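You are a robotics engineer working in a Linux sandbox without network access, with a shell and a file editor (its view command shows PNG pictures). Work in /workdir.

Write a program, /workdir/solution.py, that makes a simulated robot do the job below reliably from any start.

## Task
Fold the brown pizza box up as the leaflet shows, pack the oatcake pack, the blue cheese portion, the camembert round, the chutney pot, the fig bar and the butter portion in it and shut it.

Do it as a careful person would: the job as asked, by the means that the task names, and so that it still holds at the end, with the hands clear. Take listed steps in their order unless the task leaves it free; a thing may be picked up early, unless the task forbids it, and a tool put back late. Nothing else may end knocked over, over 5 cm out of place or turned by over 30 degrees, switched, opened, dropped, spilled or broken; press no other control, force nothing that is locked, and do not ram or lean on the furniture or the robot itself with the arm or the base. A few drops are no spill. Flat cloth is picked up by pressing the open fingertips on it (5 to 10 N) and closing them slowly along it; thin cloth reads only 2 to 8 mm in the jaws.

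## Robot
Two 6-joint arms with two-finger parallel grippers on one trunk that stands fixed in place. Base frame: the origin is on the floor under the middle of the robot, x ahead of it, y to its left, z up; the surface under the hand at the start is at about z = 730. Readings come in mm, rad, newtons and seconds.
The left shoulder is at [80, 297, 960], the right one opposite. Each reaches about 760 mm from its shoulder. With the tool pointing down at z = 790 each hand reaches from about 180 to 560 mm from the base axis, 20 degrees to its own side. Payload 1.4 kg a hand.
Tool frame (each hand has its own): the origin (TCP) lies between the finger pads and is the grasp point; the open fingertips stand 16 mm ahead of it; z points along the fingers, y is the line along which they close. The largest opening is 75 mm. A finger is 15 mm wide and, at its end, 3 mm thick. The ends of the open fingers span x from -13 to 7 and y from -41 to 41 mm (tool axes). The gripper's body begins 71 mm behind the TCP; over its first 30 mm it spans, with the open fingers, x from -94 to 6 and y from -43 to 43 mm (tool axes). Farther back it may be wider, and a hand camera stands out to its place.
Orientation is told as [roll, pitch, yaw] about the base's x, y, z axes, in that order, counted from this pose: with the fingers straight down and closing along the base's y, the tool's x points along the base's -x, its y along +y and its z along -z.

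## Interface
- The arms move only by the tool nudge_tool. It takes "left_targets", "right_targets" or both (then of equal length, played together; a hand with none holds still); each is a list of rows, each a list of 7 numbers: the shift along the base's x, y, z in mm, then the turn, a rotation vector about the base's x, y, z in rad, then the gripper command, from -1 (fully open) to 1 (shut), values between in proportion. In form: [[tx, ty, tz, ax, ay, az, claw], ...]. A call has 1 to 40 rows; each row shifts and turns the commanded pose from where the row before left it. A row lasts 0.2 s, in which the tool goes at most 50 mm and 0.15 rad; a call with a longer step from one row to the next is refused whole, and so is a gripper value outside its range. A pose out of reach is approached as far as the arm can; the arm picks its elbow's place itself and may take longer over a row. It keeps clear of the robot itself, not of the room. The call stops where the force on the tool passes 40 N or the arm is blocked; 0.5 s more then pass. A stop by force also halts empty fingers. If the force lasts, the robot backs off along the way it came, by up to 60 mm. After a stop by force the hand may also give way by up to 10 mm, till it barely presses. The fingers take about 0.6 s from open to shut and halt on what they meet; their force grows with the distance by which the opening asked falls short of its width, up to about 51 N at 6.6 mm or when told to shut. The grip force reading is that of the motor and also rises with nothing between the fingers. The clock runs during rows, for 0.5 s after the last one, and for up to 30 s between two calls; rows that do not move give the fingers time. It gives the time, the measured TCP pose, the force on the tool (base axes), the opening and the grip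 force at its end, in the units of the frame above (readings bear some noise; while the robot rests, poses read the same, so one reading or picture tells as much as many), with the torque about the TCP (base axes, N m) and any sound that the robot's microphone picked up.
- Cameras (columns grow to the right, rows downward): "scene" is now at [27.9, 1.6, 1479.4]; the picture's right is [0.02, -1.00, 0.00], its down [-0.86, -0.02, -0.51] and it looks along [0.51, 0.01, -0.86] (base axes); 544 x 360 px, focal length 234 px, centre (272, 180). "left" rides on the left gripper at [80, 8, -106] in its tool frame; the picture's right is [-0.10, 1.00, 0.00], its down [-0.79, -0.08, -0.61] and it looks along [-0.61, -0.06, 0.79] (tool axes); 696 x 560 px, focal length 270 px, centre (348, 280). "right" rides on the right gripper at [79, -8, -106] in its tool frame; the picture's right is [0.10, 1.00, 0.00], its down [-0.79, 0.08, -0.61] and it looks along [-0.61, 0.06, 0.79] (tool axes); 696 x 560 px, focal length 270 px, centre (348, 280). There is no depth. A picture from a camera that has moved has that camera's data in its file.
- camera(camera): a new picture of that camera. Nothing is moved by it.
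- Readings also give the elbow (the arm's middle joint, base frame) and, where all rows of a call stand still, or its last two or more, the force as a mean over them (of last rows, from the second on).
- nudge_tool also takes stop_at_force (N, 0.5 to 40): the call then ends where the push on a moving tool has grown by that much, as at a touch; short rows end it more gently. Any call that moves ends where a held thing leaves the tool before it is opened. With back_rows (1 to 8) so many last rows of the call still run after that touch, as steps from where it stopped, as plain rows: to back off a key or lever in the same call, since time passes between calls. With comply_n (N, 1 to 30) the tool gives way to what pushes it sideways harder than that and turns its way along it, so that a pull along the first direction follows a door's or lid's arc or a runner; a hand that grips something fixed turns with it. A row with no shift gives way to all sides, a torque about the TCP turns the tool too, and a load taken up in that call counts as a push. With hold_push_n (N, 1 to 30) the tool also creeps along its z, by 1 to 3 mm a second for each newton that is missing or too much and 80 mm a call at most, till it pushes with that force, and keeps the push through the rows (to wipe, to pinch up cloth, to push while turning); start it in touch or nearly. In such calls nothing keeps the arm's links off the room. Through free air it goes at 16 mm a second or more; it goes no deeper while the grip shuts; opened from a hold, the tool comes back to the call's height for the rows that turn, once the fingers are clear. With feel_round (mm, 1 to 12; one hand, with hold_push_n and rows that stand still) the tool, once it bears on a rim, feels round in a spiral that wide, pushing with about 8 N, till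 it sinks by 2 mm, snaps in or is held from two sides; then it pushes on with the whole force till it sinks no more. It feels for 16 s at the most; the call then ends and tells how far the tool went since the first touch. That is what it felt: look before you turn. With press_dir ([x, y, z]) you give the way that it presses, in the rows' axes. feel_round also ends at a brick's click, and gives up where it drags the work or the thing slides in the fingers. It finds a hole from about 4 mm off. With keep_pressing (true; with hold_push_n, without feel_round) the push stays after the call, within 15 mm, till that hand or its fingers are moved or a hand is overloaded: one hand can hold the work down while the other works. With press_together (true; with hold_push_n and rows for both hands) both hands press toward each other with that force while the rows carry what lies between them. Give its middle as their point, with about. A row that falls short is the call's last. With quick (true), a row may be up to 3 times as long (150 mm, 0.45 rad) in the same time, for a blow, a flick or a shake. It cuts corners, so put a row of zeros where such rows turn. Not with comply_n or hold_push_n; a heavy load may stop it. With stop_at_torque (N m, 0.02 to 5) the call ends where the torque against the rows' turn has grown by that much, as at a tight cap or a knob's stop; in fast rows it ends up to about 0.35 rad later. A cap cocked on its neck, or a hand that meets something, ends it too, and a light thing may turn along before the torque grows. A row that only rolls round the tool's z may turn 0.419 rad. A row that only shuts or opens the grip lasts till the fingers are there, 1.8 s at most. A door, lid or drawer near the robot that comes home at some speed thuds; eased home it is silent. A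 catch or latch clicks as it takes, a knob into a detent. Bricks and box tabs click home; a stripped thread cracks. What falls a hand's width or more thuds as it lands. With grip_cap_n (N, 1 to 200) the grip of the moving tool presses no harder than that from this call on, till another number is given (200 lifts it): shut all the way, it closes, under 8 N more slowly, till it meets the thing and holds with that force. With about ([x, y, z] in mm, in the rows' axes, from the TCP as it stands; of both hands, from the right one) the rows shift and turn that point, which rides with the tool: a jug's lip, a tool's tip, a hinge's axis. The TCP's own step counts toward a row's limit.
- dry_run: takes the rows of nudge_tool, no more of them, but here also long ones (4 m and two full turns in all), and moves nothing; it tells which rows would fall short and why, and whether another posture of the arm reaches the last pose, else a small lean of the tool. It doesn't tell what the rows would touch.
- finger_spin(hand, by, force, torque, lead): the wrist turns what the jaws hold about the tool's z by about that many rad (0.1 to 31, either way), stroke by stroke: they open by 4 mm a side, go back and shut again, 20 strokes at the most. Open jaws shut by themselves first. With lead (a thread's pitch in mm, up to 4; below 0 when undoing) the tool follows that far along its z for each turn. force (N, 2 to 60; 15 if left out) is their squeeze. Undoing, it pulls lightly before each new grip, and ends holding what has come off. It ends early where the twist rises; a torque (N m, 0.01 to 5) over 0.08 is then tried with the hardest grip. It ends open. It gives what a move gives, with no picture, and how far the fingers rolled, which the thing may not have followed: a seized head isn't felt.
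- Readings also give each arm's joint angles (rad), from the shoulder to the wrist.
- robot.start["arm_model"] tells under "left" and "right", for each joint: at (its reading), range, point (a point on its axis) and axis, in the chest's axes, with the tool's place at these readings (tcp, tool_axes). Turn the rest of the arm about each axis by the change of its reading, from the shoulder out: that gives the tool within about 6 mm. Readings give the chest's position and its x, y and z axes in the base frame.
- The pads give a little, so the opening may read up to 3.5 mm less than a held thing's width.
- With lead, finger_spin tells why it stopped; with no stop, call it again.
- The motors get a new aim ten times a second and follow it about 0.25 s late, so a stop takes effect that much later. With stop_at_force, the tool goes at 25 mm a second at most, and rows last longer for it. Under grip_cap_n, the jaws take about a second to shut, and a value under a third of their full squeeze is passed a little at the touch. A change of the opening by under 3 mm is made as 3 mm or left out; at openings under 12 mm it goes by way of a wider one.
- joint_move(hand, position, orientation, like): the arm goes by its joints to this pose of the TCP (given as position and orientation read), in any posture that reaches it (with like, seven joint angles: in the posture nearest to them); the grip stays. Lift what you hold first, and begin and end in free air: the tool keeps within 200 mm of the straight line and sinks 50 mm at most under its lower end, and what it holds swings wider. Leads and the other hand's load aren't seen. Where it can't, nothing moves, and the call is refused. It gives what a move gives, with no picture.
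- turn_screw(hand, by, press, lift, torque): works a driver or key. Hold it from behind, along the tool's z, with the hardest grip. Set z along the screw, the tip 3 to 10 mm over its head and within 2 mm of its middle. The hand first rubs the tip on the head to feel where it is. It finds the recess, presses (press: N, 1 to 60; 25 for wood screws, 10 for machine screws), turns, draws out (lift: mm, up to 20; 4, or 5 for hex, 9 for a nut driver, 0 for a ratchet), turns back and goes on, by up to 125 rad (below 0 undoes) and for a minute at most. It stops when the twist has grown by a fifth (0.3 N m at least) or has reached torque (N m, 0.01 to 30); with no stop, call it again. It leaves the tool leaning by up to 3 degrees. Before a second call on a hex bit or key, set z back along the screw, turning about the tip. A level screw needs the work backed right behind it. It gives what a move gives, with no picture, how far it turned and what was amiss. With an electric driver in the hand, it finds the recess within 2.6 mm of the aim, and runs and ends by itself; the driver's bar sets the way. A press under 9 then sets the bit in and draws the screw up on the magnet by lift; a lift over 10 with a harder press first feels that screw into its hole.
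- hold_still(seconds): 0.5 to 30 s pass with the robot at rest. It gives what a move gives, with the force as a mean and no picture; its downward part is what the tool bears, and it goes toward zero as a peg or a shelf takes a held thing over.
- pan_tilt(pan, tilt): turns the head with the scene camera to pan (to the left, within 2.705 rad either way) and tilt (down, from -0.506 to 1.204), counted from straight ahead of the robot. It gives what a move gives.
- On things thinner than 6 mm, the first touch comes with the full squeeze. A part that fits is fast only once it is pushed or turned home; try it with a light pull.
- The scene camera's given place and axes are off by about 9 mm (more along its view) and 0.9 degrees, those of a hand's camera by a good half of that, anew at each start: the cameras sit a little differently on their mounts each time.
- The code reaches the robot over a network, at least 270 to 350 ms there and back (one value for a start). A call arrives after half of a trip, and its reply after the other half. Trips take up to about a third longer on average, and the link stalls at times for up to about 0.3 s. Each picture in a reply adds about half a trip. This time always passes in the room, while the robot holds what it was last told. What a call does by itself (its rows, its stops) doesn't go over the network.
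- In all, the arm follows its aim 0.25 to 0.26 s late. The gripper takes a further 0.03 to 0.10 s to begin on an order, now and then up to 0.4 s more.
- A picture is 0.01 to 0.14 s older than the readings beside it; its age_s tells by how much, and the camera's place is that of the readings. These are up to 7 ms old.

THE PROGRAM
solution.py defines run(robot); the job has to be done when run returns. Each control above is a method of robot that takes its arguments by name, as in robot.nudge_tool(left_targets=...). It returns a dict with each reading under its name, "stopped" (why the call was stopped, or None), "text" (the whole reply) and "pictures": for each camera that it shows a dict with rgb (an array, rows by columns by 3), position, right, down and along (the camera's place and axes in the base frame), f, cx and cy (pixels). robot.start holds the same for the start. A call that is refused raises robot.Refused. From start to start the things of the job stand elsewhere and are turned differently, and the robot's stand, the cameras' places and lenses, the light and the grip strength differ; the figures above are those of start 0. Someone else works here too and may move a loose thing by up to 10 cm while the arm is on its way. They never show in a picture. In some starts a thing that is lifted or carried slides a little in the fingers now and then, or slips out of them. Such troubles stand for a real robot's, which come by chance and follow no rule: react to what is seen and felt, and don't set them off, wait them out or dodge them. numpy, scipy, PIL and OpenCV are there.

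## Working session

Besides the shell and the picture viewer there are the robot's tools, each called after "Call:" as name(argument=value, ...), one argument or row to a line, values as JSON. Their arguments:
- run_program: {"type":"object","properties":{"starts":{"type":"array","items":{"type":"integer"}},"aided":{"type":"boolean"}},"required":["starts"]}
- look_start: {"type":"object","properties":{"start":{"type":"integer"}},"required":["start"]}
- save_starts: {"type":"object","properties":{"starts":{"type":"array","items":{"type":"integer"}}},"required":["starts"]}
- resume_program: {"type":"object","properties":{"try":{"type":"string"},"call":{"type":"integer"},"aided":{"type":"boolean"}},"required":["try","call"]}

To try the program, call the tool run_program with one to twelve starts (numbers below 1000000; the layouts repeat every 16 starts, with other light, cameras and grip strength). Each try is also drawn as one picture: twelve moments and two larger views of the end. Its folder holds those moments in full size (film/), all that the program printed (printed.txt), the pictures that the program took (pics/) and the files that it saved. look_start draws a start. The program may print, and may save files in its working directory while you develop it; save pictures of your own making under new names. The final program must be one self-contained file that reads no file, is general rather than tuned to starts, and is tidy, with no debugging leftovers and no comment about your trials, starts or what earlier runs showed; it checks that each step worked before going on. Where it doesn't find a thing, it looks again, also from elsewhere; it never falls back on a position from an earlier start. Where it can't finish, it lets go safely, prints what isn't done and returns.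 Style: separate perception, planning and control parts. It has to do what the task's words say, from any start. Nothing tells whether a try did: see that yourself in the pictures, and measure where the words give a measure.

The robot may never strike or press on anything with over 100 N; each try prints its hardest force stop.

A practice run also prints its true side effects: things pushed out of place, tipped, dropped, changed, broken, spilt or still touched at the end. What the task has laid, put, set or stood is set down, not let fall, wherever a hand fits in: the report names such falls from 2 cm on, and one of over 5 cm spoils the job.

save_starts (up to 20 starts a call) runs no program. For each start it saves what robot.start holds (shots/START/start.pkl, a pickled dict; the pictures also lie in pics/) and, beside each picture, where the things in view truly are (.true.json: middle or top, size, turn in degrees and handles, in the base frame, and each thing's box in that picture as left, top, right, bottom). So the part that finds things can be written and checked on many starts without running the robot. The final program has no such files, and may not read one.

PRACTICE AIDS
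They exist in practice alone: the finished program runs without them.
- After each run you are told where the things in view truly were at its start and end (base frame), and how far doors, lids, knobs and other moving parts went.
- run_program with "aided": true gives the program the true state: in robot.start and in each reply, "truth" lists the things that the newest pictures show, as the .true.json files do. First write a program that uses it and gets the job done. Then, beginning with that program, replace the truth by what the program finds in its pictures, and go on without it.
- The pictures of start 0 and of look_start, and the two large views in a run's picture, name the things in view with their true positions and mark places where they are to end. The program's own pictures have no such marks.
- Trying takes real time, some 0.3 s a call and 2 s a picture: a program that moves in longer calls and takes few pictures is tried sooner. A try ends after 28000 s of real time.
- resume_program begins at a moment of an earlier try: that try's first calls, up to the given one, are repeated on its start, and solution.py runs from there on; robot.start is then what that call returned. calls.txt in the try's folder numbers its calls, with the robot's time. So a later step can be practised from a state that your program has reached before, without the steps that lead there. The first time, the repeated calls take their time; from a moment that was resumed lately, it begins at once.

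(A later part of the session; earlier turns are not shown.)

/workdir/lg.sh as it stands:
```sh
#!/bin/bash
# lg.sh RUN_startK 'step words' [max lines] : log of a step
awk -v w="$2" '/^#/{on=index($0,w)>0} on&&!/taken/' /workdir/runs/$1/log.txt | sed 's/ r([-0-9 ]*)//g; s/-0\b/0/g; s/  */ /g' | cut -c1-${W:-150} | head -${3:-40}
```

```bash
cd /workdir; cat src/c_food.py; cat x1.py; cat dev.py; cat mb.sh mk.sh fk.sh; cat /tmp/tk.sh
```

```text
def table_edge(views):
    """The x of the table's front edge, from (shot, camera) pairs: the longest straight break along y."""
    xs, ys = np.arange(190, 420, 2.0), np.arange(-620, 200, 5.0)
    grid = np.stack([*np.meshgrid(xs, ys, indexing='ij'), np.full((len(xs), len(ys)), TABLE)], -1)
    votes, counts = 0, 0
    for shot, camera in views:
        pixels, depth = camera.project(grid)
        colours = gaussian_filter1d(lookup(shot.colours, pixels), 2, axis=1)
        seen = (lookup(shot.clear, pixels) > 0.5) & (depth > 50)
        wood = np.median(colours[-25:][seen[-25:]], 0) if seen[-25:].any() else 0
        strange = np.minimum(norm(colours - wood, axis=2), 1.0)
        rise = np.roll(strange, 2, 0) - np.roll(strange, -2, 0)
        plain = 1 - uniform_filter1d(strange, 15, axis=0, origin=-7)
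        seen &= np.roll(seen, 2, 0) & np.roll(seen, -2, 0)
        votes += (np.clip(rise / 0.15, 0, 1) * plain * seen).sum(1)
        counts += seen.sum(1)
    share = (votes / (counts + 30))[2:-2]
    return xs[2:-2][share.argmax()] if share.max() > 0.2 else xs[0]


class Food:
    """A food as a prism of one colour. Its place is x, y and the heading of its long side."""

    floor = TABLE + 3.5    # in the tray as in the box

    def __init__(self, name, length, width, height, hue, hue_spread, saturation):
        self.name, self.length, self.width, self.height = name, length, width, height
        self.hue, self.hue_spread, self.saturation = hue, hue_spread, saturation
        self.round, self.place = length == width, None
        if self.round:
            angles = np.arange(24) * 15
            self.normals = np.c_[cos(angles), sin(angles)]
            self.outline = self.normals * width / 2
        else:
            sides = [(1, 0), (0, 1), (-1, 0), (0, -1)]
            self.normals = np.repeat(sides, 6, 0)
            along = np.tile(np.linspace(-0.85, 0.85, 6), 4)[:, None]
            self.outline = (self.normals + along * self.normals[:, ::-1]) * [length / 2, width / 2]

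    @staticmethod
    def spread(places, vectors):
        c, s = cos(places[:, 2:]), sin(places[:, 2:])
        return np.stack([c * vectors[:, 0] - s * vectors[:, 1], s * vectors[:, 0] + c * vectors[:, 1]], -1)

    def colour_map(self, shot):
        hue, saturation, value = cv2.split(shot.hsv)
        low, high = self.saturation
        fits = np.exp(-(((hue - self.hue + 180) % 360 - 180) / self.hue_spread) ** 4)
        fits = np.maximum(fits, np.clip((0.11 - saturation) / 0.05, 0, 1))    # near white, the hue tells nothing
        fits *= np.clip((saturation - low) / 0.08 + 1, 0, 1) * np.clip((high - saturation) / 0.08 + 1, 0, 1)
        return (fits * np.clip(value / (0.15 if low else 0.25) - 0.8, 0, 1)).astype('f4')

    def fit(self, shot, camera, places, colour, gap):
        """How well the silhouette (judged `gap` mm to either side) and the colour fit at each place."""
        normals, outline = self.spread(places, self.normals), places[:, None, :2] + self.spread(places, self.outline)
        facing = ((camera.position[:2] - outline) * normals).sum(2) > 0

        def pixels(outward, height):
            return camera.project(np.concatenate([outline + outward * normals, np.full_like(outline[..., :1], height)], 2))[0]

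        total, count, top = 0, 0, self.floor + self.height
        for height, weight in ((top, 1 - 0.4 * facing), (self.floor, 0.6 * facing)):
            inner, outer, beyond = (pixels(k * gap, height) for k in (-1, 1, 3))
            a, b, c = (lookup(shot.colours, p) for p in (inner, outer, beyond))
            contrast = np.maximum(norm(a - b, axis=2) - 0.4 * norm(b - c, axis=2), 0)
            weight = weight * (lookup(shot.clear, inner) > 0.5)
            total, count = total + (contrast / (contrast + 0.08) * weight).sum(1), count + weight.sum(1)
        inside = pixels(-5, top)
        seen = lookup(shot.clear, inside) > 0.5
        coloured = (lookup(colour, inside) * seen).sum(1) / np.maximum(seen.sum(1), 1)
        return total / np.maximum(count, 22) * np.minimum(1.4 * coloured, 0.7 + 0.3 * coloured)

    def seek(self, shot, camera, spots):
        """Look for the food around the given spots; gives its best place and the quality of the fit."""
        colour = self.colour_map(shot)
        pixels = camera.project(np.c_[spots, np.full(len(spots), self.floor + self.height)])[0]
        spots = spots[lookup(cv2.blur(colour * shot.clear, (9, 9)), pixels) > 0.3]
        if not len(spots):
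            return None, 0.0
        places = np.array([(*spot, yaw) for spot in spots for yaw in ([0] if self.round else range(0, 180, 20))])
        scores = np.concatenate([self.fit(shot, camera, part, colour, 4) for part in np.array_split(places, len(places) // 20000 + 1)])
        steps, results = np.array(list(np.ndindex(5, 5, 5))) - 2.0, []
        for _ in range(5):
            place = places[scores.argmax()]
            scores = np.where((abs(places - place) < (15, 15, 30)).all(1), 0, scores)
            for size, gap in ((2, 3), (1, 2), (0.5, 1.5)):
                trials = place + steps * size * [1, 1, 0 if self.round else 2.5]
                fits = self.fit(shot, camera, trials, colour, gap)
                place = np.average(trials, 0, np.exp(60 * (fits - fits.max())))
            results.append((place, fits.max()))
        return max(results, key=lambda r: r[1])


def shows_food(shot, camera, points):
    """Whether the green, blue or purple of the foods shows at these points of the room."""
    pixels = camera.project(points)[0]
    hue, saturation, value = lookup(shot.hsv, np.rint(pixels)).T
    seen = lookup(shot.clear, pixels) > 0.5
    return (seen & (saturation > 0.35) & (value > 0.1) & (hue > 75) & (hue < 340)).sum() > 0.01 * seen.sum()


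def lower_edge(shot, camera, lines):
    """Which of these lines, listed from the top down, is the lower edge of a lit face over a dark gap, and how clearly."""
    darkest = np.percentile(lookup(shot.grey, camera.project(lines)[0]), 15, axis=1)
    drop = -gaussian_filter1d(darkest, 1.5, order=1)
    return drop.argmax(), drop.max()


def shadow_band(shot, camera, lines):
    """How many of these lines, listed from the top down, differ in brightness from the face on which the first ones lie."""
    profile = np.median(lookup(shot.grey, camera.project(lines)[0]), axis=1)
    return (abs(profile - profile[:8].max()) > 0.3).sum()


def foods():
    return [Food('oatcake pack', 54, 44, 18, 28, 12, (0.2, 1)), Food('blue cheese portion', 52, 40, 17, 218, 20, (0.15, 1)),
            Food('camembert round', 44, 44, 18, 110, 130, (0, 0.18)), Food('chutney pot', 42, 42, 18, 299, 35, (0.15, 1)),
            Food('fig bar', 55, 30, 17, 111, 30, (0.2, 1)), Food('butter portion', 42, 34, 16, 50, 10, (0.4, 1))]
def last_looks(D):
    if D.t<1540 and D.bench.belief.angle('lid')>25:
        D.bench.belief.set_angle('lid',90,5); D.bench.belief.set_angle('back',90,3); D.bench.doubts={}
        with suppress(Interrupted): D.bench.search()
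def batch(robot):
    Folder.FLAP=(78,74)[this_start()%2]
    dev_run(robot,limit=1550,tries={'roll':3,'shut':2,'raise':4},last=last_looks)


# ------------------------------------------------------------------ development harness (not part of the program)
import os, pickle, time, functools, traceback
TN={'right side':'near side','left side':'far side','right front ear':'near front ear','left front ear':'far front ear','right back ear':'near back ear','left back ear':'far back ear','front wall':'front','wall top':'rim','inner wall':'inner','back wall':'back','lid':'lid','lid flap':'flap','right lid wing':'near wing','left lid wing':'far wing'}
SH={n:''.join(w[0] for w in n.split()).upper() if ' ' in n else n for n in NAMES}
ints=lambda v:' '.join(f'{x:.0f}' for x in v)
class Dev:
    def __init__(s,robot):
        s.robot=robot; s.start=robot.start; s.Refused=robot.Refused; s.n=0; s.t=0; s.A={n:0. for n in NAMES}; s.shown=dict(s.A); s.box=None; s.live=set(); s.tilt=0; s.T={}; s.f=open('log.txt','w'); s.shots=[]; s.points={}; s.bench=None; s.note(robot.start); s.fits=[]
    def log(s,*a): print(*a,file=s.f,flush=True)
    def note(s,r):
        s.t=r.get('time_s',s.t)
        if r.get('truth'): s.live={TN.get(t['name'].replace('brown pizza box ','')) for t in r['truth']}
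        for t in r.get('truth') or []:
            n=t['name'].replace('brown pizza box ',''); s.T[t['name']]=t
            if n in TN: s.A[TN[n]]=t['now']
            if t['name']=='brown pizza box': s.box=np.r_[t['centre'][:2],t['yaw']%360-180]; s.tilt=t['tilt']
    def truth(s):
        if s.box is None: return ''
        ch=[n for n in NAMES if abs(s.A[n]-s.shown[n])>1.9]; s.shown.update({n:s.A[n] for n in ch})
        return '| '+' '.join(f'{SH[n]}={s.A[n]:.0f}' for n in ch)+f' [{ints(s.box)}{" t%d"%s.tilt if s.tilt else ""}]'
    def __getattr__(s,k):
        def call(**kw):
            s.n+=1
            try: r=getattr(s.robot,k)(**kw)
            except s.Refused as e: s.log('  REFUSED',k,e); raise
            s.note(r); s.last=(k,kw)
            if r.get('stopped'): s.log('  STOP',s.n,r['stopped'][:130])
            for key,v in r.items():
                if key not in('stopped','text','time_s','chest position','chest axes','head pan, tilt','truth','pictures','arm_model','taken') and not key.startswith(('left_','right_')) and 'joints allow' not in key and not key.startswith('stop'): s.log('  EXTRA',s.n,key,str(v)[:110])
            return r
        return call
def felt(h):
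    p,R,P,A=h.arm.chain(h.q); J=cross(A,h.tip(h.aim.finger)[0]-P)/1000; w=1/(FRICTION*STIFFNESS)
    return np.linalg.lstsq(J*w[:,None],STIFFNESS*(h.aim.plain+h.aim.lead*.5-h.read_joints)*w,rcond=None)[0]
def wrap(cls,name,before=None,after=None):
    f=getattr(cls,name)
    @functools.wraps(f)
    def g(self,*a,**k):
        if before: before(self,*a,**k)
        try: r=f(self,*a,**k)
        except Interrupted as e:
            if not hasattr(e,'said'): e.said=1; D.log('  INTERRUPTED',name,str(e)[:60],[f'{t.name}:{t.lineno}' for t in traceback.extract_tb(e.__traceback__) if t.name!='g'][-4:])
            raise
        if after: after(self,r,*a,**k)
        return r
    setattr(cls,name,g)
def on_take(b,r,reply):
    k,kw=D.last; F=D.bench.frame; out=[]
    for h in b.hands:
        if h.name+'_targets' in kw or k=='hold_still' and h.aim.squeeze:
            (t,R),(g,Rg)=h.tip(h.aim.finger),h.aimed_tip(h.aim.finger)
            out.append(f"{h.name[0].upper()}({ints(F.local(t))}) e({ints((t-g)@F.R)}) r({ints(deg(turn_between(Rg,R))@F.R)}) f({ints(felt(h)@F.R)}) w{h.width:.0f} g{h.grip:.0f}")
    D.log(f'  {D.n} {D.t:.0f}s',*out,D.truth())
def on_shoot(b,shot,hand,*a):
    B=D.bench.belief; d={k:v for k,v in shot.__dict__.items() if k in('name','joints','mount','mount_axes','width','other_spheres')}
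    d.update(n=D.n,pic={k:v for k,v in shot.picture.items() if k!='rgb'},mean=B.mean.copy(),cov=B.cov.astype('f4'),doubts=dict(D.bench.doubts),box=D.box,A=dict(D.A),read=hand.read_joints,foods={f.name:D.T.get(f.name) for f in D.bench.foods}); D.shots.append(d)
def on_accept(B,ok,score,mean,cov,found):
    e='' if D.box is None else f'err({ints(mean[B.PLACE]-D.box)}) '+' '.join(f'{SH[n]}{a-D.A[n]:+.0f}' for n,a in zip(NAMES,mean[B.ANGLES]) if abs(a-D.A[n])>3.5 and n in D.live and n not in riders(D.bench.doubts))
    D.shots[-1].update(after=mean.copy(),ok=ok,score=score,found=found)
    D.log(f'  {D.n} look{len(D.shots)-1} {D.shots[-1]["name"][0]} {"ok" if ok else "REJECT"} {found:.2f}/{score:.0f} ({ints(mean[B.PLACE])})',e,D.truth())
def on_seek(f,r,shot,camera,spots):
    t=D.T.get(f.name); e='' if t is None or r[0] is None else ints(np.r_[r[0][:2]-t['centre'][:2],0 if f.round else (r[0][2]-t['yaw'])%180-90])
    D.log(f'    {f.name[:7]} {r[1]:.2f} at({"" if r[0] is None else ints(r[0])}) err({e})')
def snapshot():
    b=D.bench; keep=lambda o,skip:{k:v for k,v in o.__dict__.items() if k not in skip}
    return pickle.dumps(dict(belief=(b.belief.mean,b.belief.cov),checks=b.belief.mount_checks,hands=[keep(h,('arm','nominal')) for h in b.body.hands],foods=[(f.place,f.floor) for f in b.foods],site=b.site and b.site.__dict__,bench=keep(b,('body','left','right','belief','foods','site','persist')),
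        folder=keep(D.folder,('bench','body','belief','left','right')),packed=[f.name for f in D.packer.packed],dev=(D.A,D.box,D.T)))
def restore(S):
    b=D.bench; S=pickle.loads(S); b.belief.mean,b.belief.cov=S['belief']; b.belief.mount_checks=S.get('checks',b.belief.mount_checks); b.__dict__.update(S['bench']); D.folder.__dict__.update(S['folder']); D.A,D.box,D.T=S['dev']
    for h,d in zip(b.body.hands,S['hands']): h.__dict__.update(d)
    b.calibrate()
    for f,(p,z) in zip(b.foods,S['foods']): f.place,f.floor=p,z
    D.packer.packed=[f for f in b.foods if f.name in S['packed']]
    if S['site']: b.site=Site(*S['site']['args']); b.site.args=S['site']['args']
def dev_run(robot,only=None,limit=1100,once=None,resume=None,patch=None,go_on=(),tries={},last=None):
    global D
    D=Dev(robot); bench=D.bench=Bench(D); folder=D.folder=Folder(bench); packer=D.packer=Packer(bench); steps=job(bench,folder,packer)
    wrap(Body,'take',after=on_take); wrap(Body,'shoot',after=on_shoot); wrap(Belief,'accept',after=on_accept); wrap(Food,'seek',after=on_seek)
    wrap(Site,'__init__',after=lambda s,r,*a:(setattr(s,'args',a),D.log(' site',ints(a))))
    fmt=lambda a:getattr(a,'name',None) or (f'{a.food.name[:7]} {a.hand.name} L{a.lengthwise:d} p{a.pitch}' if isinstance(a,Grasp) else f'({ints(a)})' if isinstance(a,(np.ndarray,tuple)) else f'{a:.0f}' if isinstance(a,float) else str(a) if isinstance(a,(str,int)) else '')
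    for cls,names in((Folder,'lift roll_up bend_over pin turn_ear sweep seat_tabs hold_front tuck_flap stand_lid_up back_stop lower_lid'),(Bench,'drag carry grip_side search free_hands'),(Packer,'take stow take_stock'),(Body,'withdraw regain')):
        for n in names.split(): wrap(cls,n,before=lambda s,*a,n=n,**k:D.log(' >',n,*map(fmt,a if n not in('sweep','lower_lid') else ())))
    wrap(Folder,'measure',after=lambda s,r,n:D.log(f' = {n} {r:.0f} (true {D.A[n]:.0f}) over {s.overfolds[n]:d}'))
    wrap(Folder,'lid_angle',after=lambda s,r:D.log(f' = lid {r:.1f} (true {D.A["back"]+D.A["lid"]-89:.1f})'))
    wrap(Folder,'tuck_flap',after=lambda s,r,*a:D.log(f' = tucked {r}'))
    wrap(Folder,'is_shut',after=lambda s,r:D.log(f' = shut {r} tucked {s.tucked}'))
    sb=shadow_band
    def band(*a): r=sb(*a); D.log(' = band',r); return r
    globals()['shadow_band']=band
    if patch: patch(D)
    def staged(name,step):
        def g(self=None):
            if not any(h.rows for h in bench.body.hands): D.points[D.n]=(name,snapshot())
            if D.t>limit: raise TimeoutError
            D.log(f'# {name} n={D.n} t={D.t:.0f} cpu={time.process_time():.0f}')
            try: return step()
            except Interrupted as e:
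                if not hasattr(e,'said'): D.log('  INTERRUPTED',str(e)[:60],[f'{t.name}:{t.lineno}' for t in traceback.extract_tb(e.__traceback__) if t.name!='g'][-4:])
                raise
        g.title=name; return g
    if resume:
        D.n=resume[1]; D.points={k:v for k,v in pickle.load(open(f'/workdir/runs/{resume[0]}/points.pkl','rb')).items() if k<=D.n}; name,S=D.points[D.n]; restore(S)
        steps=steps[[s[0] for s in steps].index(name):]
    if once: steps=[(n,f,1 if any(w in n for w in once) else k) for n,f,k in steps]
    steps=[(n,f,([v for w,v in tries.items() if w in n]+[k])[0]) for n,f,k in steps]
    if go_on:
        per=bench.persist
        def persist(step,k):
            ok=per(step,k)
            if not ok: D.log('  FAILED',getattr(step,'title',''))
            if not ok and any(w in getattr(step,'title','') for w in go_on): return per(bench.stand_clear,2)
            return ok
        bench.persist=persist
    if only: steps=[s for s in steps if any(w in s[0] for w in only)]
    try:
        work(bench,[(n,staged(n,f),k) for n,f,k in steps])
        if last: last(D)
    except Exception: D.log(traceback.format_exc()); print(traceback.format_exc()[-400:])
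    finally:
        D.log(f'# END n={D.n} t={D.t:.0f}',' '.join(f'{SH[n]}={a:.0f}' for n,a in D.A.items())); pickle.dump(D.shots,open('shots.pkl','wb')); pickle.dump(D.points,open('points.pkl','wb'))
def this_start():
    import re; m=re.search(r'start(\d+)',os.getcwd()); return int(m.group(1)) if m else 0
#!/bin/bash
# mb.sh : dev build that runs batch() of x1.py
cd /workdir; (cat src/*.py dev.py x1.py; echo "def run(robot): batch(robot)") > solution.py
#!/bin/bash
# mk.sh 'args of dev_run' [extra files]  |  mk.sh final
cd /workdir
if [ "$1" == final ]; then cat src/*.py > solution.py; else (cat src/*.py dev.py $2; printf "def run(robot): dev_run(robot,$1)\n") > solution.py; fi
#!/bin/bash
cd /workdir; echo "$@" | tr ' ' '\n' | xargs -P2 -I{} sh -c 'OMP_NUM_THREADS=1 python3 fake2.py {} >/tmp/fk{}.out 2>&1'
for i in "$@"; do echo "== $i $(tail -c 200 /tmp/fk$i.out | tr '\n' ' ') $(tail -1 /tmp/fake/start$i/log.txt | cut -c1-24)"; awk '/^#/{s=$0} /^ >/{o=$0} /!!|INTERR/{k=s o $1 $2; sub(/ n=.*cpu=[0-9]*/,"",k); if(!(k in seen)){seen[k]=1; t=s; sub(/ n=.*/,"",t); print t,o,$0}}' /tmp/fake/start$i/log.txt | cut -c1-190 | head -${N:-8}; done
for r in "$@"; do echo "== $r"; awk '/ = lid/{l=$3} /> tuck_flap/{on=1;prev=""} on&&/L\(.*R\(/{print l,"|",prev,"|",$0; on=0} on{prev=$3" "$4" "$5" "$6" "$7" "$8}' runs/$r/log.txt | sed 's/ r([^)]*)//g; s/ w[0-9]* g[0-9]*//g; s/ [0-9]* [0-9]*s / /; s/  */ /g' | cut -c1-150; done
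```

```bash
cd /workdir; bash /tmp/tk.sh 064_start{128,129,130,131,132,133,134,135,136,137,140,141}
```

```text
== 064_start128
66.9 | L(-2 91 106) e(-2 2 1) | L(-7 82 48) e(-7 0 -9) f(-0 -1 2) R(-9 -39 58) e(-4 3 -0) f(-0 3 -12) | lid=84 flap=129 [422 -87 -2]
70.5 | L(-2 93 93) e(-2 1 1) | L(-7 81 48) e(-7 -2 -9) f(-0 0 2) R(-15 -37 58) e(-10 5 -0) f(1 3 -14) | back=90 lid=84 flap=132 [419 -90 -2]
71.3 | L(-3 93 92) e(-3 1 2) | L(-7 81 48) e(-7 -2 -9) f(-0 0 2) R(-16 -34 58) e(-11 7 -0) f(0 2 -11) | back=90 lid=84 flap=132 [419 -92 -2]
70.0 | L(-3 92 95) e(-3 1 1) | L(-9 81 47) e(-9 -1 -9) f(0 0 2) R(-15 -35 58) e(-10 7 -1) f(1 3 -13) | back=90 lid=85 flap=135 [417 -92 -3]
70.3 | L(-3 91 95) e(-3 0 1) | L(-7 81 48) e(-7 -1 -9) f(0 -0 2) R(-16 -37 58) e(-11 5 -1) f(1 3 -14) | back=90 lid=85 flap=134 [417 -95 -3]
== 064_start129
63.3 | L(0 88 120) e(0 2 2) | L(-5 84 46) e(-5 1 -11) f(0 -1 2) R(-10 -38 57) e(-5 4 -1) f(0 4 -14) | lid=84 flap=136 [421 -184 -2]
== 064_start130
== 064_start131
69.5 | L(-2 95 97) e(-2 3 -0) | L(-4 82 48) e(-4 -0 -9) f(-0 -0 2) R(-8 -37 58) e(-3 5 -0) f(1 4 -13) | lid=85 flap=135 [424 -90 -1]
74.5 | L(-2 97 80) e(-2 1 -0) | L(-4 81 50) e(-4 -1 -7) f(-0 -1 2) R(-14 -35 57) e(-9 7 -1) f(1 4 -14) | lid=90 flap=117 [421 -97 -2]
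== 064_start132
66.2 | L(-1 90 106) e(-1 3 -1) | L(-5 84 49) e(-5 1 -8) f(0 -2 1) R(-8 -40 57) e(-3 1 -2) f(1 4 -14) | lid=84 flap=125 [452 -87 -2]
== 064_start133
66.7 | L(-2 92 106) e(-2 3 -1) | L(-7 83 48) e(-7 0 -9) f(0 -1 2) R(-8 -37 57) e(-3 4 -2) f(0 3 -12) | lid=84 flap=131 [421 -88 0]
== 064_start134
69.6 | L(-2 93 97) e(-2 2 1) | L(-7 81 48) e(-7 -1 -9) f(-0 -0 2) R(-9 -37 59) e(-4 5 0) f(1 4 -15) | lid=85 flap=138 [456 -143 -1]
69.2 | L(-2 92 98) e(-2 1 1) | L(-7 81 47) e(-7 -2 -10) f(0 -0 2) R(-8 -32 60) e(-3 10 1) f(0 3 -13) | back=90 lid=85 flap=138 [456 -145 -1]
69.1 | L(-2 92 98) e(-2 1 1) | L(-6 80 47) e(-6 -2 -10) f(-0 0 2) R(-7 -33 59) e(-2 9 1) f(-0 3 -13) | back=90 lid=85 flap=140 [456 -146 -1]
71.7 | L(-1 93 90) e(-1 1 1) | L(-7 79 47) e(-7 -3 -10) f(-0 1 2) R(-15 -32 59) e(-10 10 0) f(1 3 -15) | back=90 lid=85 flap=143 [456 -147 -1]
70.0 | L(-2 93 95) e(-2 2 1) | L(-9 79 47) e(-9 -3 -10) f(-0 1 2) R(-10 -32 59) e(-5 10 0) f(1 3 -15) | back=90 lid=85 flap=143 [456 -148 -1]
69.6 | L(-1 93 97) e(-1 2 1) | L(-6 80 47) e(-6 -2 -10) f(-0 -0 1) R(-8 -33 59) e(-3 9 0) f(0 3 -14) | back=90 lid=85 flap=143 [456 -148 -1]
== 064_start135
71.4 | L(-1 95 92) e(-1 1 1) | L(-2 81 49) e(-2 -1 -8) f(0 -1 2) R(-10 -31 60) e(-5 10 2) f(0 2 -12) | lid=85 flap=134 [455 -103 -1]
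75.2 | L(0 96 80) e(0 -0 3) | L(-3 81 50) e(-3 -1 -7) f(0 -1 2) R(-15 -31 59) e(-10 11 1) f(1 2 -13) | back=90 lid=85 flap=135 [454 -106 -2]
75.8 | L(-0 96 79) e(-0 0 3) | L(-3 80 51) e(-3 -2 -6) f(0 -1 1) R(-16 -32 59) e(-11 10 0) f(2 3 -14) | back=88 lid=88 flap=126 [453 -113 -2]
74.2 | L(-0 96 84) e(-0 1 3) | L(-4 81 49) e(-4 -2 -8) f(-0 -0 2) R(-14 -32 59) e(-9 9 1) f(1 3 -15) | lid=85 flap=138 [452 -121 -1]
74.8 | L(-0 96 83) e(-0 0 3) | L(-4 81 50) e(-4 -2 -7) f(0 -1 1) R(-16 -30 59) e(-11 11 1) f(2 3 -15) | back=90 lid=85 flap=134 [451 -126 -1]
74.4 | L(-0 97 85) e(-0 2 4) | L(-1 77 66) e(-1 -5 9) f(0 -1 -1) R(-17 -31 73) e(-12 11 14) f(5 8 -25) | flap=94 [450 -142 -1]
== 064_start136
67.4 | L(-1 93 104) e(-1 4 1) | L(-6 84 51) e(-6 1 -6) f(-0 -2 1) R(-9 -41 57) e(-4 0 -1) f(1 5 -14) | lid=84 flap=130 [417 -87 -1]
== 064_start137
70.0 | L(-1 96 95) e(-1 3 -0) | L(0 74 84) e(0 -8 27) f(1 -4 -5) R(-15 -36 70) e(-10 6 11) f(4 8 -24) | back=86 lid=82 flap=77 [421 -200 -3]
69.8 | L(-1 94 97) e(-1 1 0) | L(-3 73 80) e(-3 -10 23) f(1 -2 -3) R(-17 -35 71) e(-12 7 13) f(5 8 -26) | lid=81 flap=78 [419 -205 -3]
69.2 | L(2 93 101) e(2 1 3) | L(-5 77 74) e(-5 -6 17) f(1 -3 -3) R(-14 -35 70) e(-9 6 11) f(4 8 -24) | lid=82 flap=73 [419 -205 -2]
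69.9 | L(0 97 95) e(0 5 -1) | L(-2 75 79) e(-2 -7 22) f(1 -3 -3) R(-19 -36 70) e(-14 5 12) f(5 9 -27) | lid=81 flap=78 [417 -217 -3]
70.0 | L(-0 95 96) e(-0 3 0) | L(-3 74 80) e(-3 -9 23) f(1 -3 -3) R(-15 -36 71) e(-10 6 13) f(5 8 -26) | lid=81 flap=78 [416 -218 -3]
69.7 | L(2 94 98) e(2 2 2) | L(-3 76 76) e(-3 -7 19) f(1 -3 -3) R(-15 -35 72) e(-10 6 13) f(5 8 -25) | lid=81 flap=78 [416 -218 -3]
== 064_start140
69.3 | L(-1 92 97) e(-1 1 0) | L(-6 79 48) e(-6 -3 -9) f(-0 0 2) R(-10 -36 59) e(-5 6 0) f(1 4 -13) | lid=85 flap=140 [453 -97 -2]
72.4 | L(-1 93 88) e(-1 0 2) | L(-5 78 47) e(-5 -4 -10) f(-0 1 2) R(-12 -32 59) e(-7 10 1) f(1 3 -13) | back=90 lid=85 flap=141 [452 -99 -2]
72.7 | L(-1 92 88) e(-1 -0 2) | L(-6 78 48) e(-6 -4 -9) f(-0 1 2) R(-15 -32 59) e(-10 10 0) f(1 3 -14) | back=90 lid=85 flap=142 [450 -103 -3]
72.1 | L(-1 91 89) e(-1 -1 1) | L(-8 78 47) e(-8 -4 -10) f(-0 1 3) R(-12 -32 59) e(-7 10 1) f(1 2 -12) | back=90 lid=85 flap=142 [449 -106 -3]
71.5 | L(-1 91 92) e(-1 -1 2) | L(-5 79 47) e(-5 -4 -10) f(-0 1 3) R(-13 -32 59) e(-8 9 1) f(1 3 -13) | back=90 lid=85 flap=142 [448 -108 -3]
73.5 | L(-1 93 85) e(-1 -1 3) | L(-6 79 48) e(-6 -3 -9) f(-0 0 3) R(-15 -31 59) e(-10 10 0) f(1 3 -13) | back=90 lid=85 flap=142 [447 -111 -3]
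== 064_start141
```

```bash
cd /workdir; W=200 ./lg.sh 064_start137 "shut" 70
```

```text
# shut the lid n=373 t=1054 cpu=38
 > stand_lid_up
 > hold_front
 374 1058s L(-7 101 67) e(-2 6 -11) f(-1 1 5) w44 g0 | [422 -190 -1]
 375 look69 l ok 0.79/86 (417 -190 -1) err(-5 0 0) rim+7 inner-5 flap+8 | [422 -190 -1]
 376 1063s L(-5 96 25) e(0 1 -1) f(0 0 0) w9 g57 | [422 -189 -1]
 377 1064s L(-5 95 25) e(0 0 -1) f(0 1 -10) w9 g57 | [423 -189 -1]
 378 1072s R(-8 -103 189) e(-3 0 -2) f(1 1 0) w0 g44 | lid=7 [423 -189 -1 t1]
 379 1074s L(-5 96 25) e(0 1 -1) f(0 2 -10) w9 g57 R(-6 -60 170) e(-1 -2 -6) f(1 1 -1) w0 g43 | lid=18 [423 -189 -1 t1]
 > lower_lid
 > back_stop
 380 1081s L(-2 103 39) e(-2 0 1) f(0 -1 -1) w0 g40 | [422 -186 -1]
 381 1083s R(-10 -28 149) e(-5 3 -3) f(0 0 -2) w0 g44 | lid=36 [422 -186 -1]
 382 1085s R(-11 -21 120) e(-6 3 -4) f(0 1 -3) w0 g44 | lid=48 [422 -187 -2]
 383 1087s R(-11 -31 94) e(-6 -1 -5) f(1 1 -4) w0 g44 | lid=58 [422 -187 -2]
 384 1089s R(-11 -43 76) e(-6 -2 -6) f(0 -1 -3) w0 g43 | back=90 lid=68 [422 -187 -2]
 385 1092s L(-1 136 85) e(-1 1 -5) f(-1 1 1) w0 g40 | NBE=90 [422 -187 -2]
 = lid 70.0 (true 69.5)
 > tuck_flap 70
 387 1094s L(-2 118 92) e(-2 1 -4) f(0 0 0) w0 g40 | [422 -187 -2]
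 388 1096s L(-1 96 95) e(-1 3 0) f(0 -2 -1) w0 g40 | flap=72 [422 -187 -2]
 389 1101s L(0 74 84) e(0 -8 27) f(1 -4 -5) w0 g39 R(-15 -36 70) e(-10 6 11) f(4 8 -24) w0 g44 | back=86 lid=82 flap=77 [421 -200 -3]
 390 1103s R(-16 -49 75) e(-11 -6 -10) f(0 0 2) w0 g44 | inner=98 lid=88 flap=45 [420 -199 -3]
 391 1105s L(0 125 56) e(0 0 -8) f(-1 1 1) w0 g40 | lid=76 flap=56 [420 -199 -3]
 = tucked False
 > lower_lid
 > back_stop
 392 1108s L(-2 102 38) e(-2 -1 0) f(0 -1 -1) w0 g40 | [420 -199 -3]
 393 1109s R(-15 -48 76) e(-10 -6 -9) f(0 0 1) w0 g44 | [420 -199 -3]
 394 1111s L(1 137 84) e(1 2 -6) f(0 0 0) w0 g39 | [420 -199 -3]
 = lid 69.8 (true 71.9)
 > tuck_flap 70
 396 1114s L(-3 120 90) e(-3 3 -7) f(0 -2 -1) w0 g40 | [420 -199 -3]
 397 1115s L(-1 119 90) e(-1 2 -6) f(0 -1 0) w0 g40 | [420 -199 -3]
 398 1117s L(-1 94 97) e(-1 1 0) f(1 -2 -1) w0 g40 | [420 -199 -3]
 399 1122s L(-3 73 80) e(-3 -10 23) f(1 -2 -3) w0 g40 R(-17 -35 71) e(-12 7 13) f(5 8 -26) w0 g44 | lid=81 flap=78 [419 -205 -3]
 400 1124s R(-13 -48 79) e(-8 -5 -6) f(-1 -1 3) w0 g44 | [419 -205 -3]
 401 1126s L(1 127 56) e(1 2 -8) f(0 0 0) w0 g40 | lid=75 flap=66 [419 -205 -3]
 = tucked False
 > lower_lid
 > back_stop
 402 1129s L(-3 103 39) e(-3 0 1) f(1 -2 -1) w0 g39 | [419 -205 -3]
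 403 1130s R(-13 -46 81) e(-8 -3 -4) f(0 -1 2) w0 g44 | [419 -205 -3]
 404 1132s L(1 134 85) e(1 -1 -5) f(0 1 1) w0 g40 | [419 -205 -3]
 = lid 69.2 (true 70.8)
 > tuck_flap 69
 406 1134s L(-1 118 92) e(-1 1 -6) f(0 -1 -1) w0 g40 | [419 -205 -3]
 407 1137s L(2 93 101) e(2 1 3) f(1 -2 -1) w0 g39 | [419 -205 -2]
 408 1142s L(-5 77 74) e(-5 -6 17) f(1 -3 -3) w0 g39 R(-14 -35 70) e(-9 6 11) f(4 8 -24) w0 g43 | lid=82 flap=73 [419 -205 -2]
 409 1144s R(-13 -50 78) e(-8 -7 -7) f(0 0 1) w0 g44 | [419 -205 -2]
 410 1146s L(0 126 54) e(0 1 -10) f(-1 1 0) w0 g40 | lid=75 flap=66 [419 -205 -2]
 = tucked False
 INTERRUPTED the flap stays outside ['shut:1918', 'tuck_in:1891']
 > free_hands
 > withdraw left
 411 1150s L(-3 152 74) e(-1 1 -5) f(-1 1 0) w75 g0 | [419 -205 -2]
 > withdraw right
 412 1154s R(-23 -63 112) e(-1 0 -2) f(-1 -1 2) w75 g0 | back=80 lid=60 [419 -205 -3]
 413 1158s L(-134 562 200) e(-7 2 0) f(1 0 3) w75 g0 | FBE=89 [419 -205 -3]
# shut the lid n=413 t=1158 cpu=39
 414 1161s R(-144 -371 202) e(-3 0 2) f(0 0 0) w75 g0 | back=51 lid=52 NBE=87 FBE=86 [419 -205 -3]
 415 1165s L(0 118 114) e(0 -2 4) f(0 -1 -3) w60 g0 | [419 -205 -3]
 416 look73 l ok 0.92/92 (413 -206 -3) err(-6 -1 0) rim+6 inner-5 | [419 -205 -3]
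 > lower_lid
 > back_stop
 417 1172s L(-2 104 39) e(-2 1 1) f(1 -2 -1) w0 g44 R(-8 -157 86) e(-3 1 0) f(1 0 1) w0 g44 | [419 -205 -3]
 418 1174s R(-11 -99 90) e(-6 9 0) f(0 0 -1) w0 g44 | back=64 lid=55 [419 -205 -3]
 419 1176s R(-13 -72 87) e(-8 10 -3) f(0 0 0) w0 g43 | back=78 lid=58 [419 -202 -3]
 420 1178s R(-16 -48 78) e(-11 8 -6) f(1 1 -2) w0 g43 | back=87 lid=68 [418 -202 -3]
 421 1179s R(-16 -45 75) e(-11 -2 -10) f(1 0 -1) w0 g44 | lid=71 [418 -202 -3]
```

```bash
cd /workdir; for s in 128 129 130 131 132 133 134 135 136 137 140 141; do echo -n "$s: "; awk '/^#/{st=$2$3$4$5} /> tuck_flap/{exit} {for(i=1;i<=NF;i++) if($i ~ /^flap=/ && st !~ /foldtheflap/) printf "%s@%s:%s ", $i, substr(st,1,9), $1}' runs/064_start$s/log.txt; grep ' = flap' runs/064_start$s/log.txt | tail -1; done; W=170 ./lg.sh 064_start137 "raise" 16;  W=170 ./lg.sh 064_start134 "raise" 16
```

```text
128: flap=76@raisetheb:270  = flap 79 (true 78) over 1
129: flap=72@raisetheb:268  = flap 76 (true 74) over 1
130: flap=78@ENDn=520t:#  = flap 79 (true 78) over 1
131: flap=68@raisetheb:272  = flap 76 (true 74) over 1
132: flap=73@packthefo:298  = flap 81 (true 78) over 1
133:  = flap 76 (true 74) over 1
134: flap=68@raisetheb:317  = flap 81 (true 78) over 1
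135: flap=69@packthefo:366  = flap 76 (true 74) over 1
136: flap=74@raisetheb:267 flap=73@raisetheb:269  = flap 80 (true 78) over 1
137: flap=68@raisetheb:289  = flap 77 (true 74) over 1
140: flap=71@packthefo:324  = flap 79 (true 78) over 1
141: flap=71@raisetheb:319 flap=69@ENDn=500t:#  = flap 77 (true 74) over 1
# raise the back wall n=280 t=814 cpu=19
 281 818s R(0 -199 82) e(0 1 0) f(0 0 -2) w60 g0 | [422 -190 -1]
 282 look50 r ok 0.87/53 (418 -192 -1) err(-4 -2 0) | [422 -190 -1]
 > hold_front
 > regain left
 283 820s | [422 -190 -1]
 284 824s L(-4 91 87) e(1 -4 9) f(1 0 -3) w44 g0 | [422 -190 -1]
 285 look51 l ok 0.83/93 (418 -192 -1) err(-4 -2 0) rim+7 | [422 -190 -1]
 286 828s L(-5 94 28) e(0 -1 2) f(1 -1 -3) w9 g58 | [422 -192 -1]
 287 830s L(-6 94 28) e(-1 -1 2) f(0 0 -12) w9 g57 | [422 -192 -1]
 288 837s R(-92 -303 18) e(-1 -2 -2) f(0 1 1) w3 g12 | [421 -192 -1 t1]
 EXTRA 289 the right forearm leant on something, up to 6 N 
 289 841s R(-92 -94 197) e(-1 -9 3) f(-1 5 6) w3 g13 | lid=8 flap=68 [422 -191 -1 t1]
 EXTRA 290 the right forearm leant on something, up to 7 N 
 290 854s L(-5 95 28) e(0 0 2) f(0 0 -13) w9 g57 R(-91 -93 197) e(0 -8 3) f(-1 5 6) w3 g12 | NW=90 [422 -191 -1 t1]
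 EXTRA 291 the left forearm leant on something, up to 6 N 
# raise the back wall n=308 t=886 cpu=20
 309 890s R(2 -200 81) e(2 0 -1) f(0 0 -3) w60 g0 | [456 -145 -1]
 310 look55 r ok 0.85/51 (453 -145 -1) err(-3 0 0) | [456 -145 -1]
 > hold_front
 > regain left
 311 892s | [456 -145 -1]
 312 896s L(-3 91 90) e(2 -4 12) f(0 0 -2) w45 g0 | [456 -145 -1]
 313 look56 l ok 0.79/101 (453 -145 -1) err(-3 0 0) rim+5 inner-8 | [456 -145 -1]
 314 900s L(-6 94 29) e(-1 -1 3) f(0 0 -2) w9 g56 | inner=99 back=-2 [457 -147 -1 t2]
 315 902s L(-6 94 30) e(-1 -1 4) f(0 0 -11) w9 g56 | [457 -147 -1 t2]
 316 909s R(-90 -301 19) e(1 -2 -2) f(0 0 -1) w3 g15 | rim=81 [456 -147 -1 t2]
 EXTRA 317 the right forearm leant on something, up to 5 N 
 317 912s R(-90 -97 199) e(1 -12 5) f(-1 5 5) w3 g15 | lid=8 flap=68 [456 -147 -1 t2]
 EXTRA 318 the right forearm leant on something, up to 5 N 
 318 925s L(-6 96 30) e(-1 1 4) f(0 0 -11) w9 g56 R(-90 -96 199) e(1 -11 5) f(-1 5 4) w3 g15 | [457 -146 -1 t2]
 319 929s R(-90 -197 188) e(1 0 0) f(-1 1 3) w26 g0 | [456 -146 -1 t2]
```

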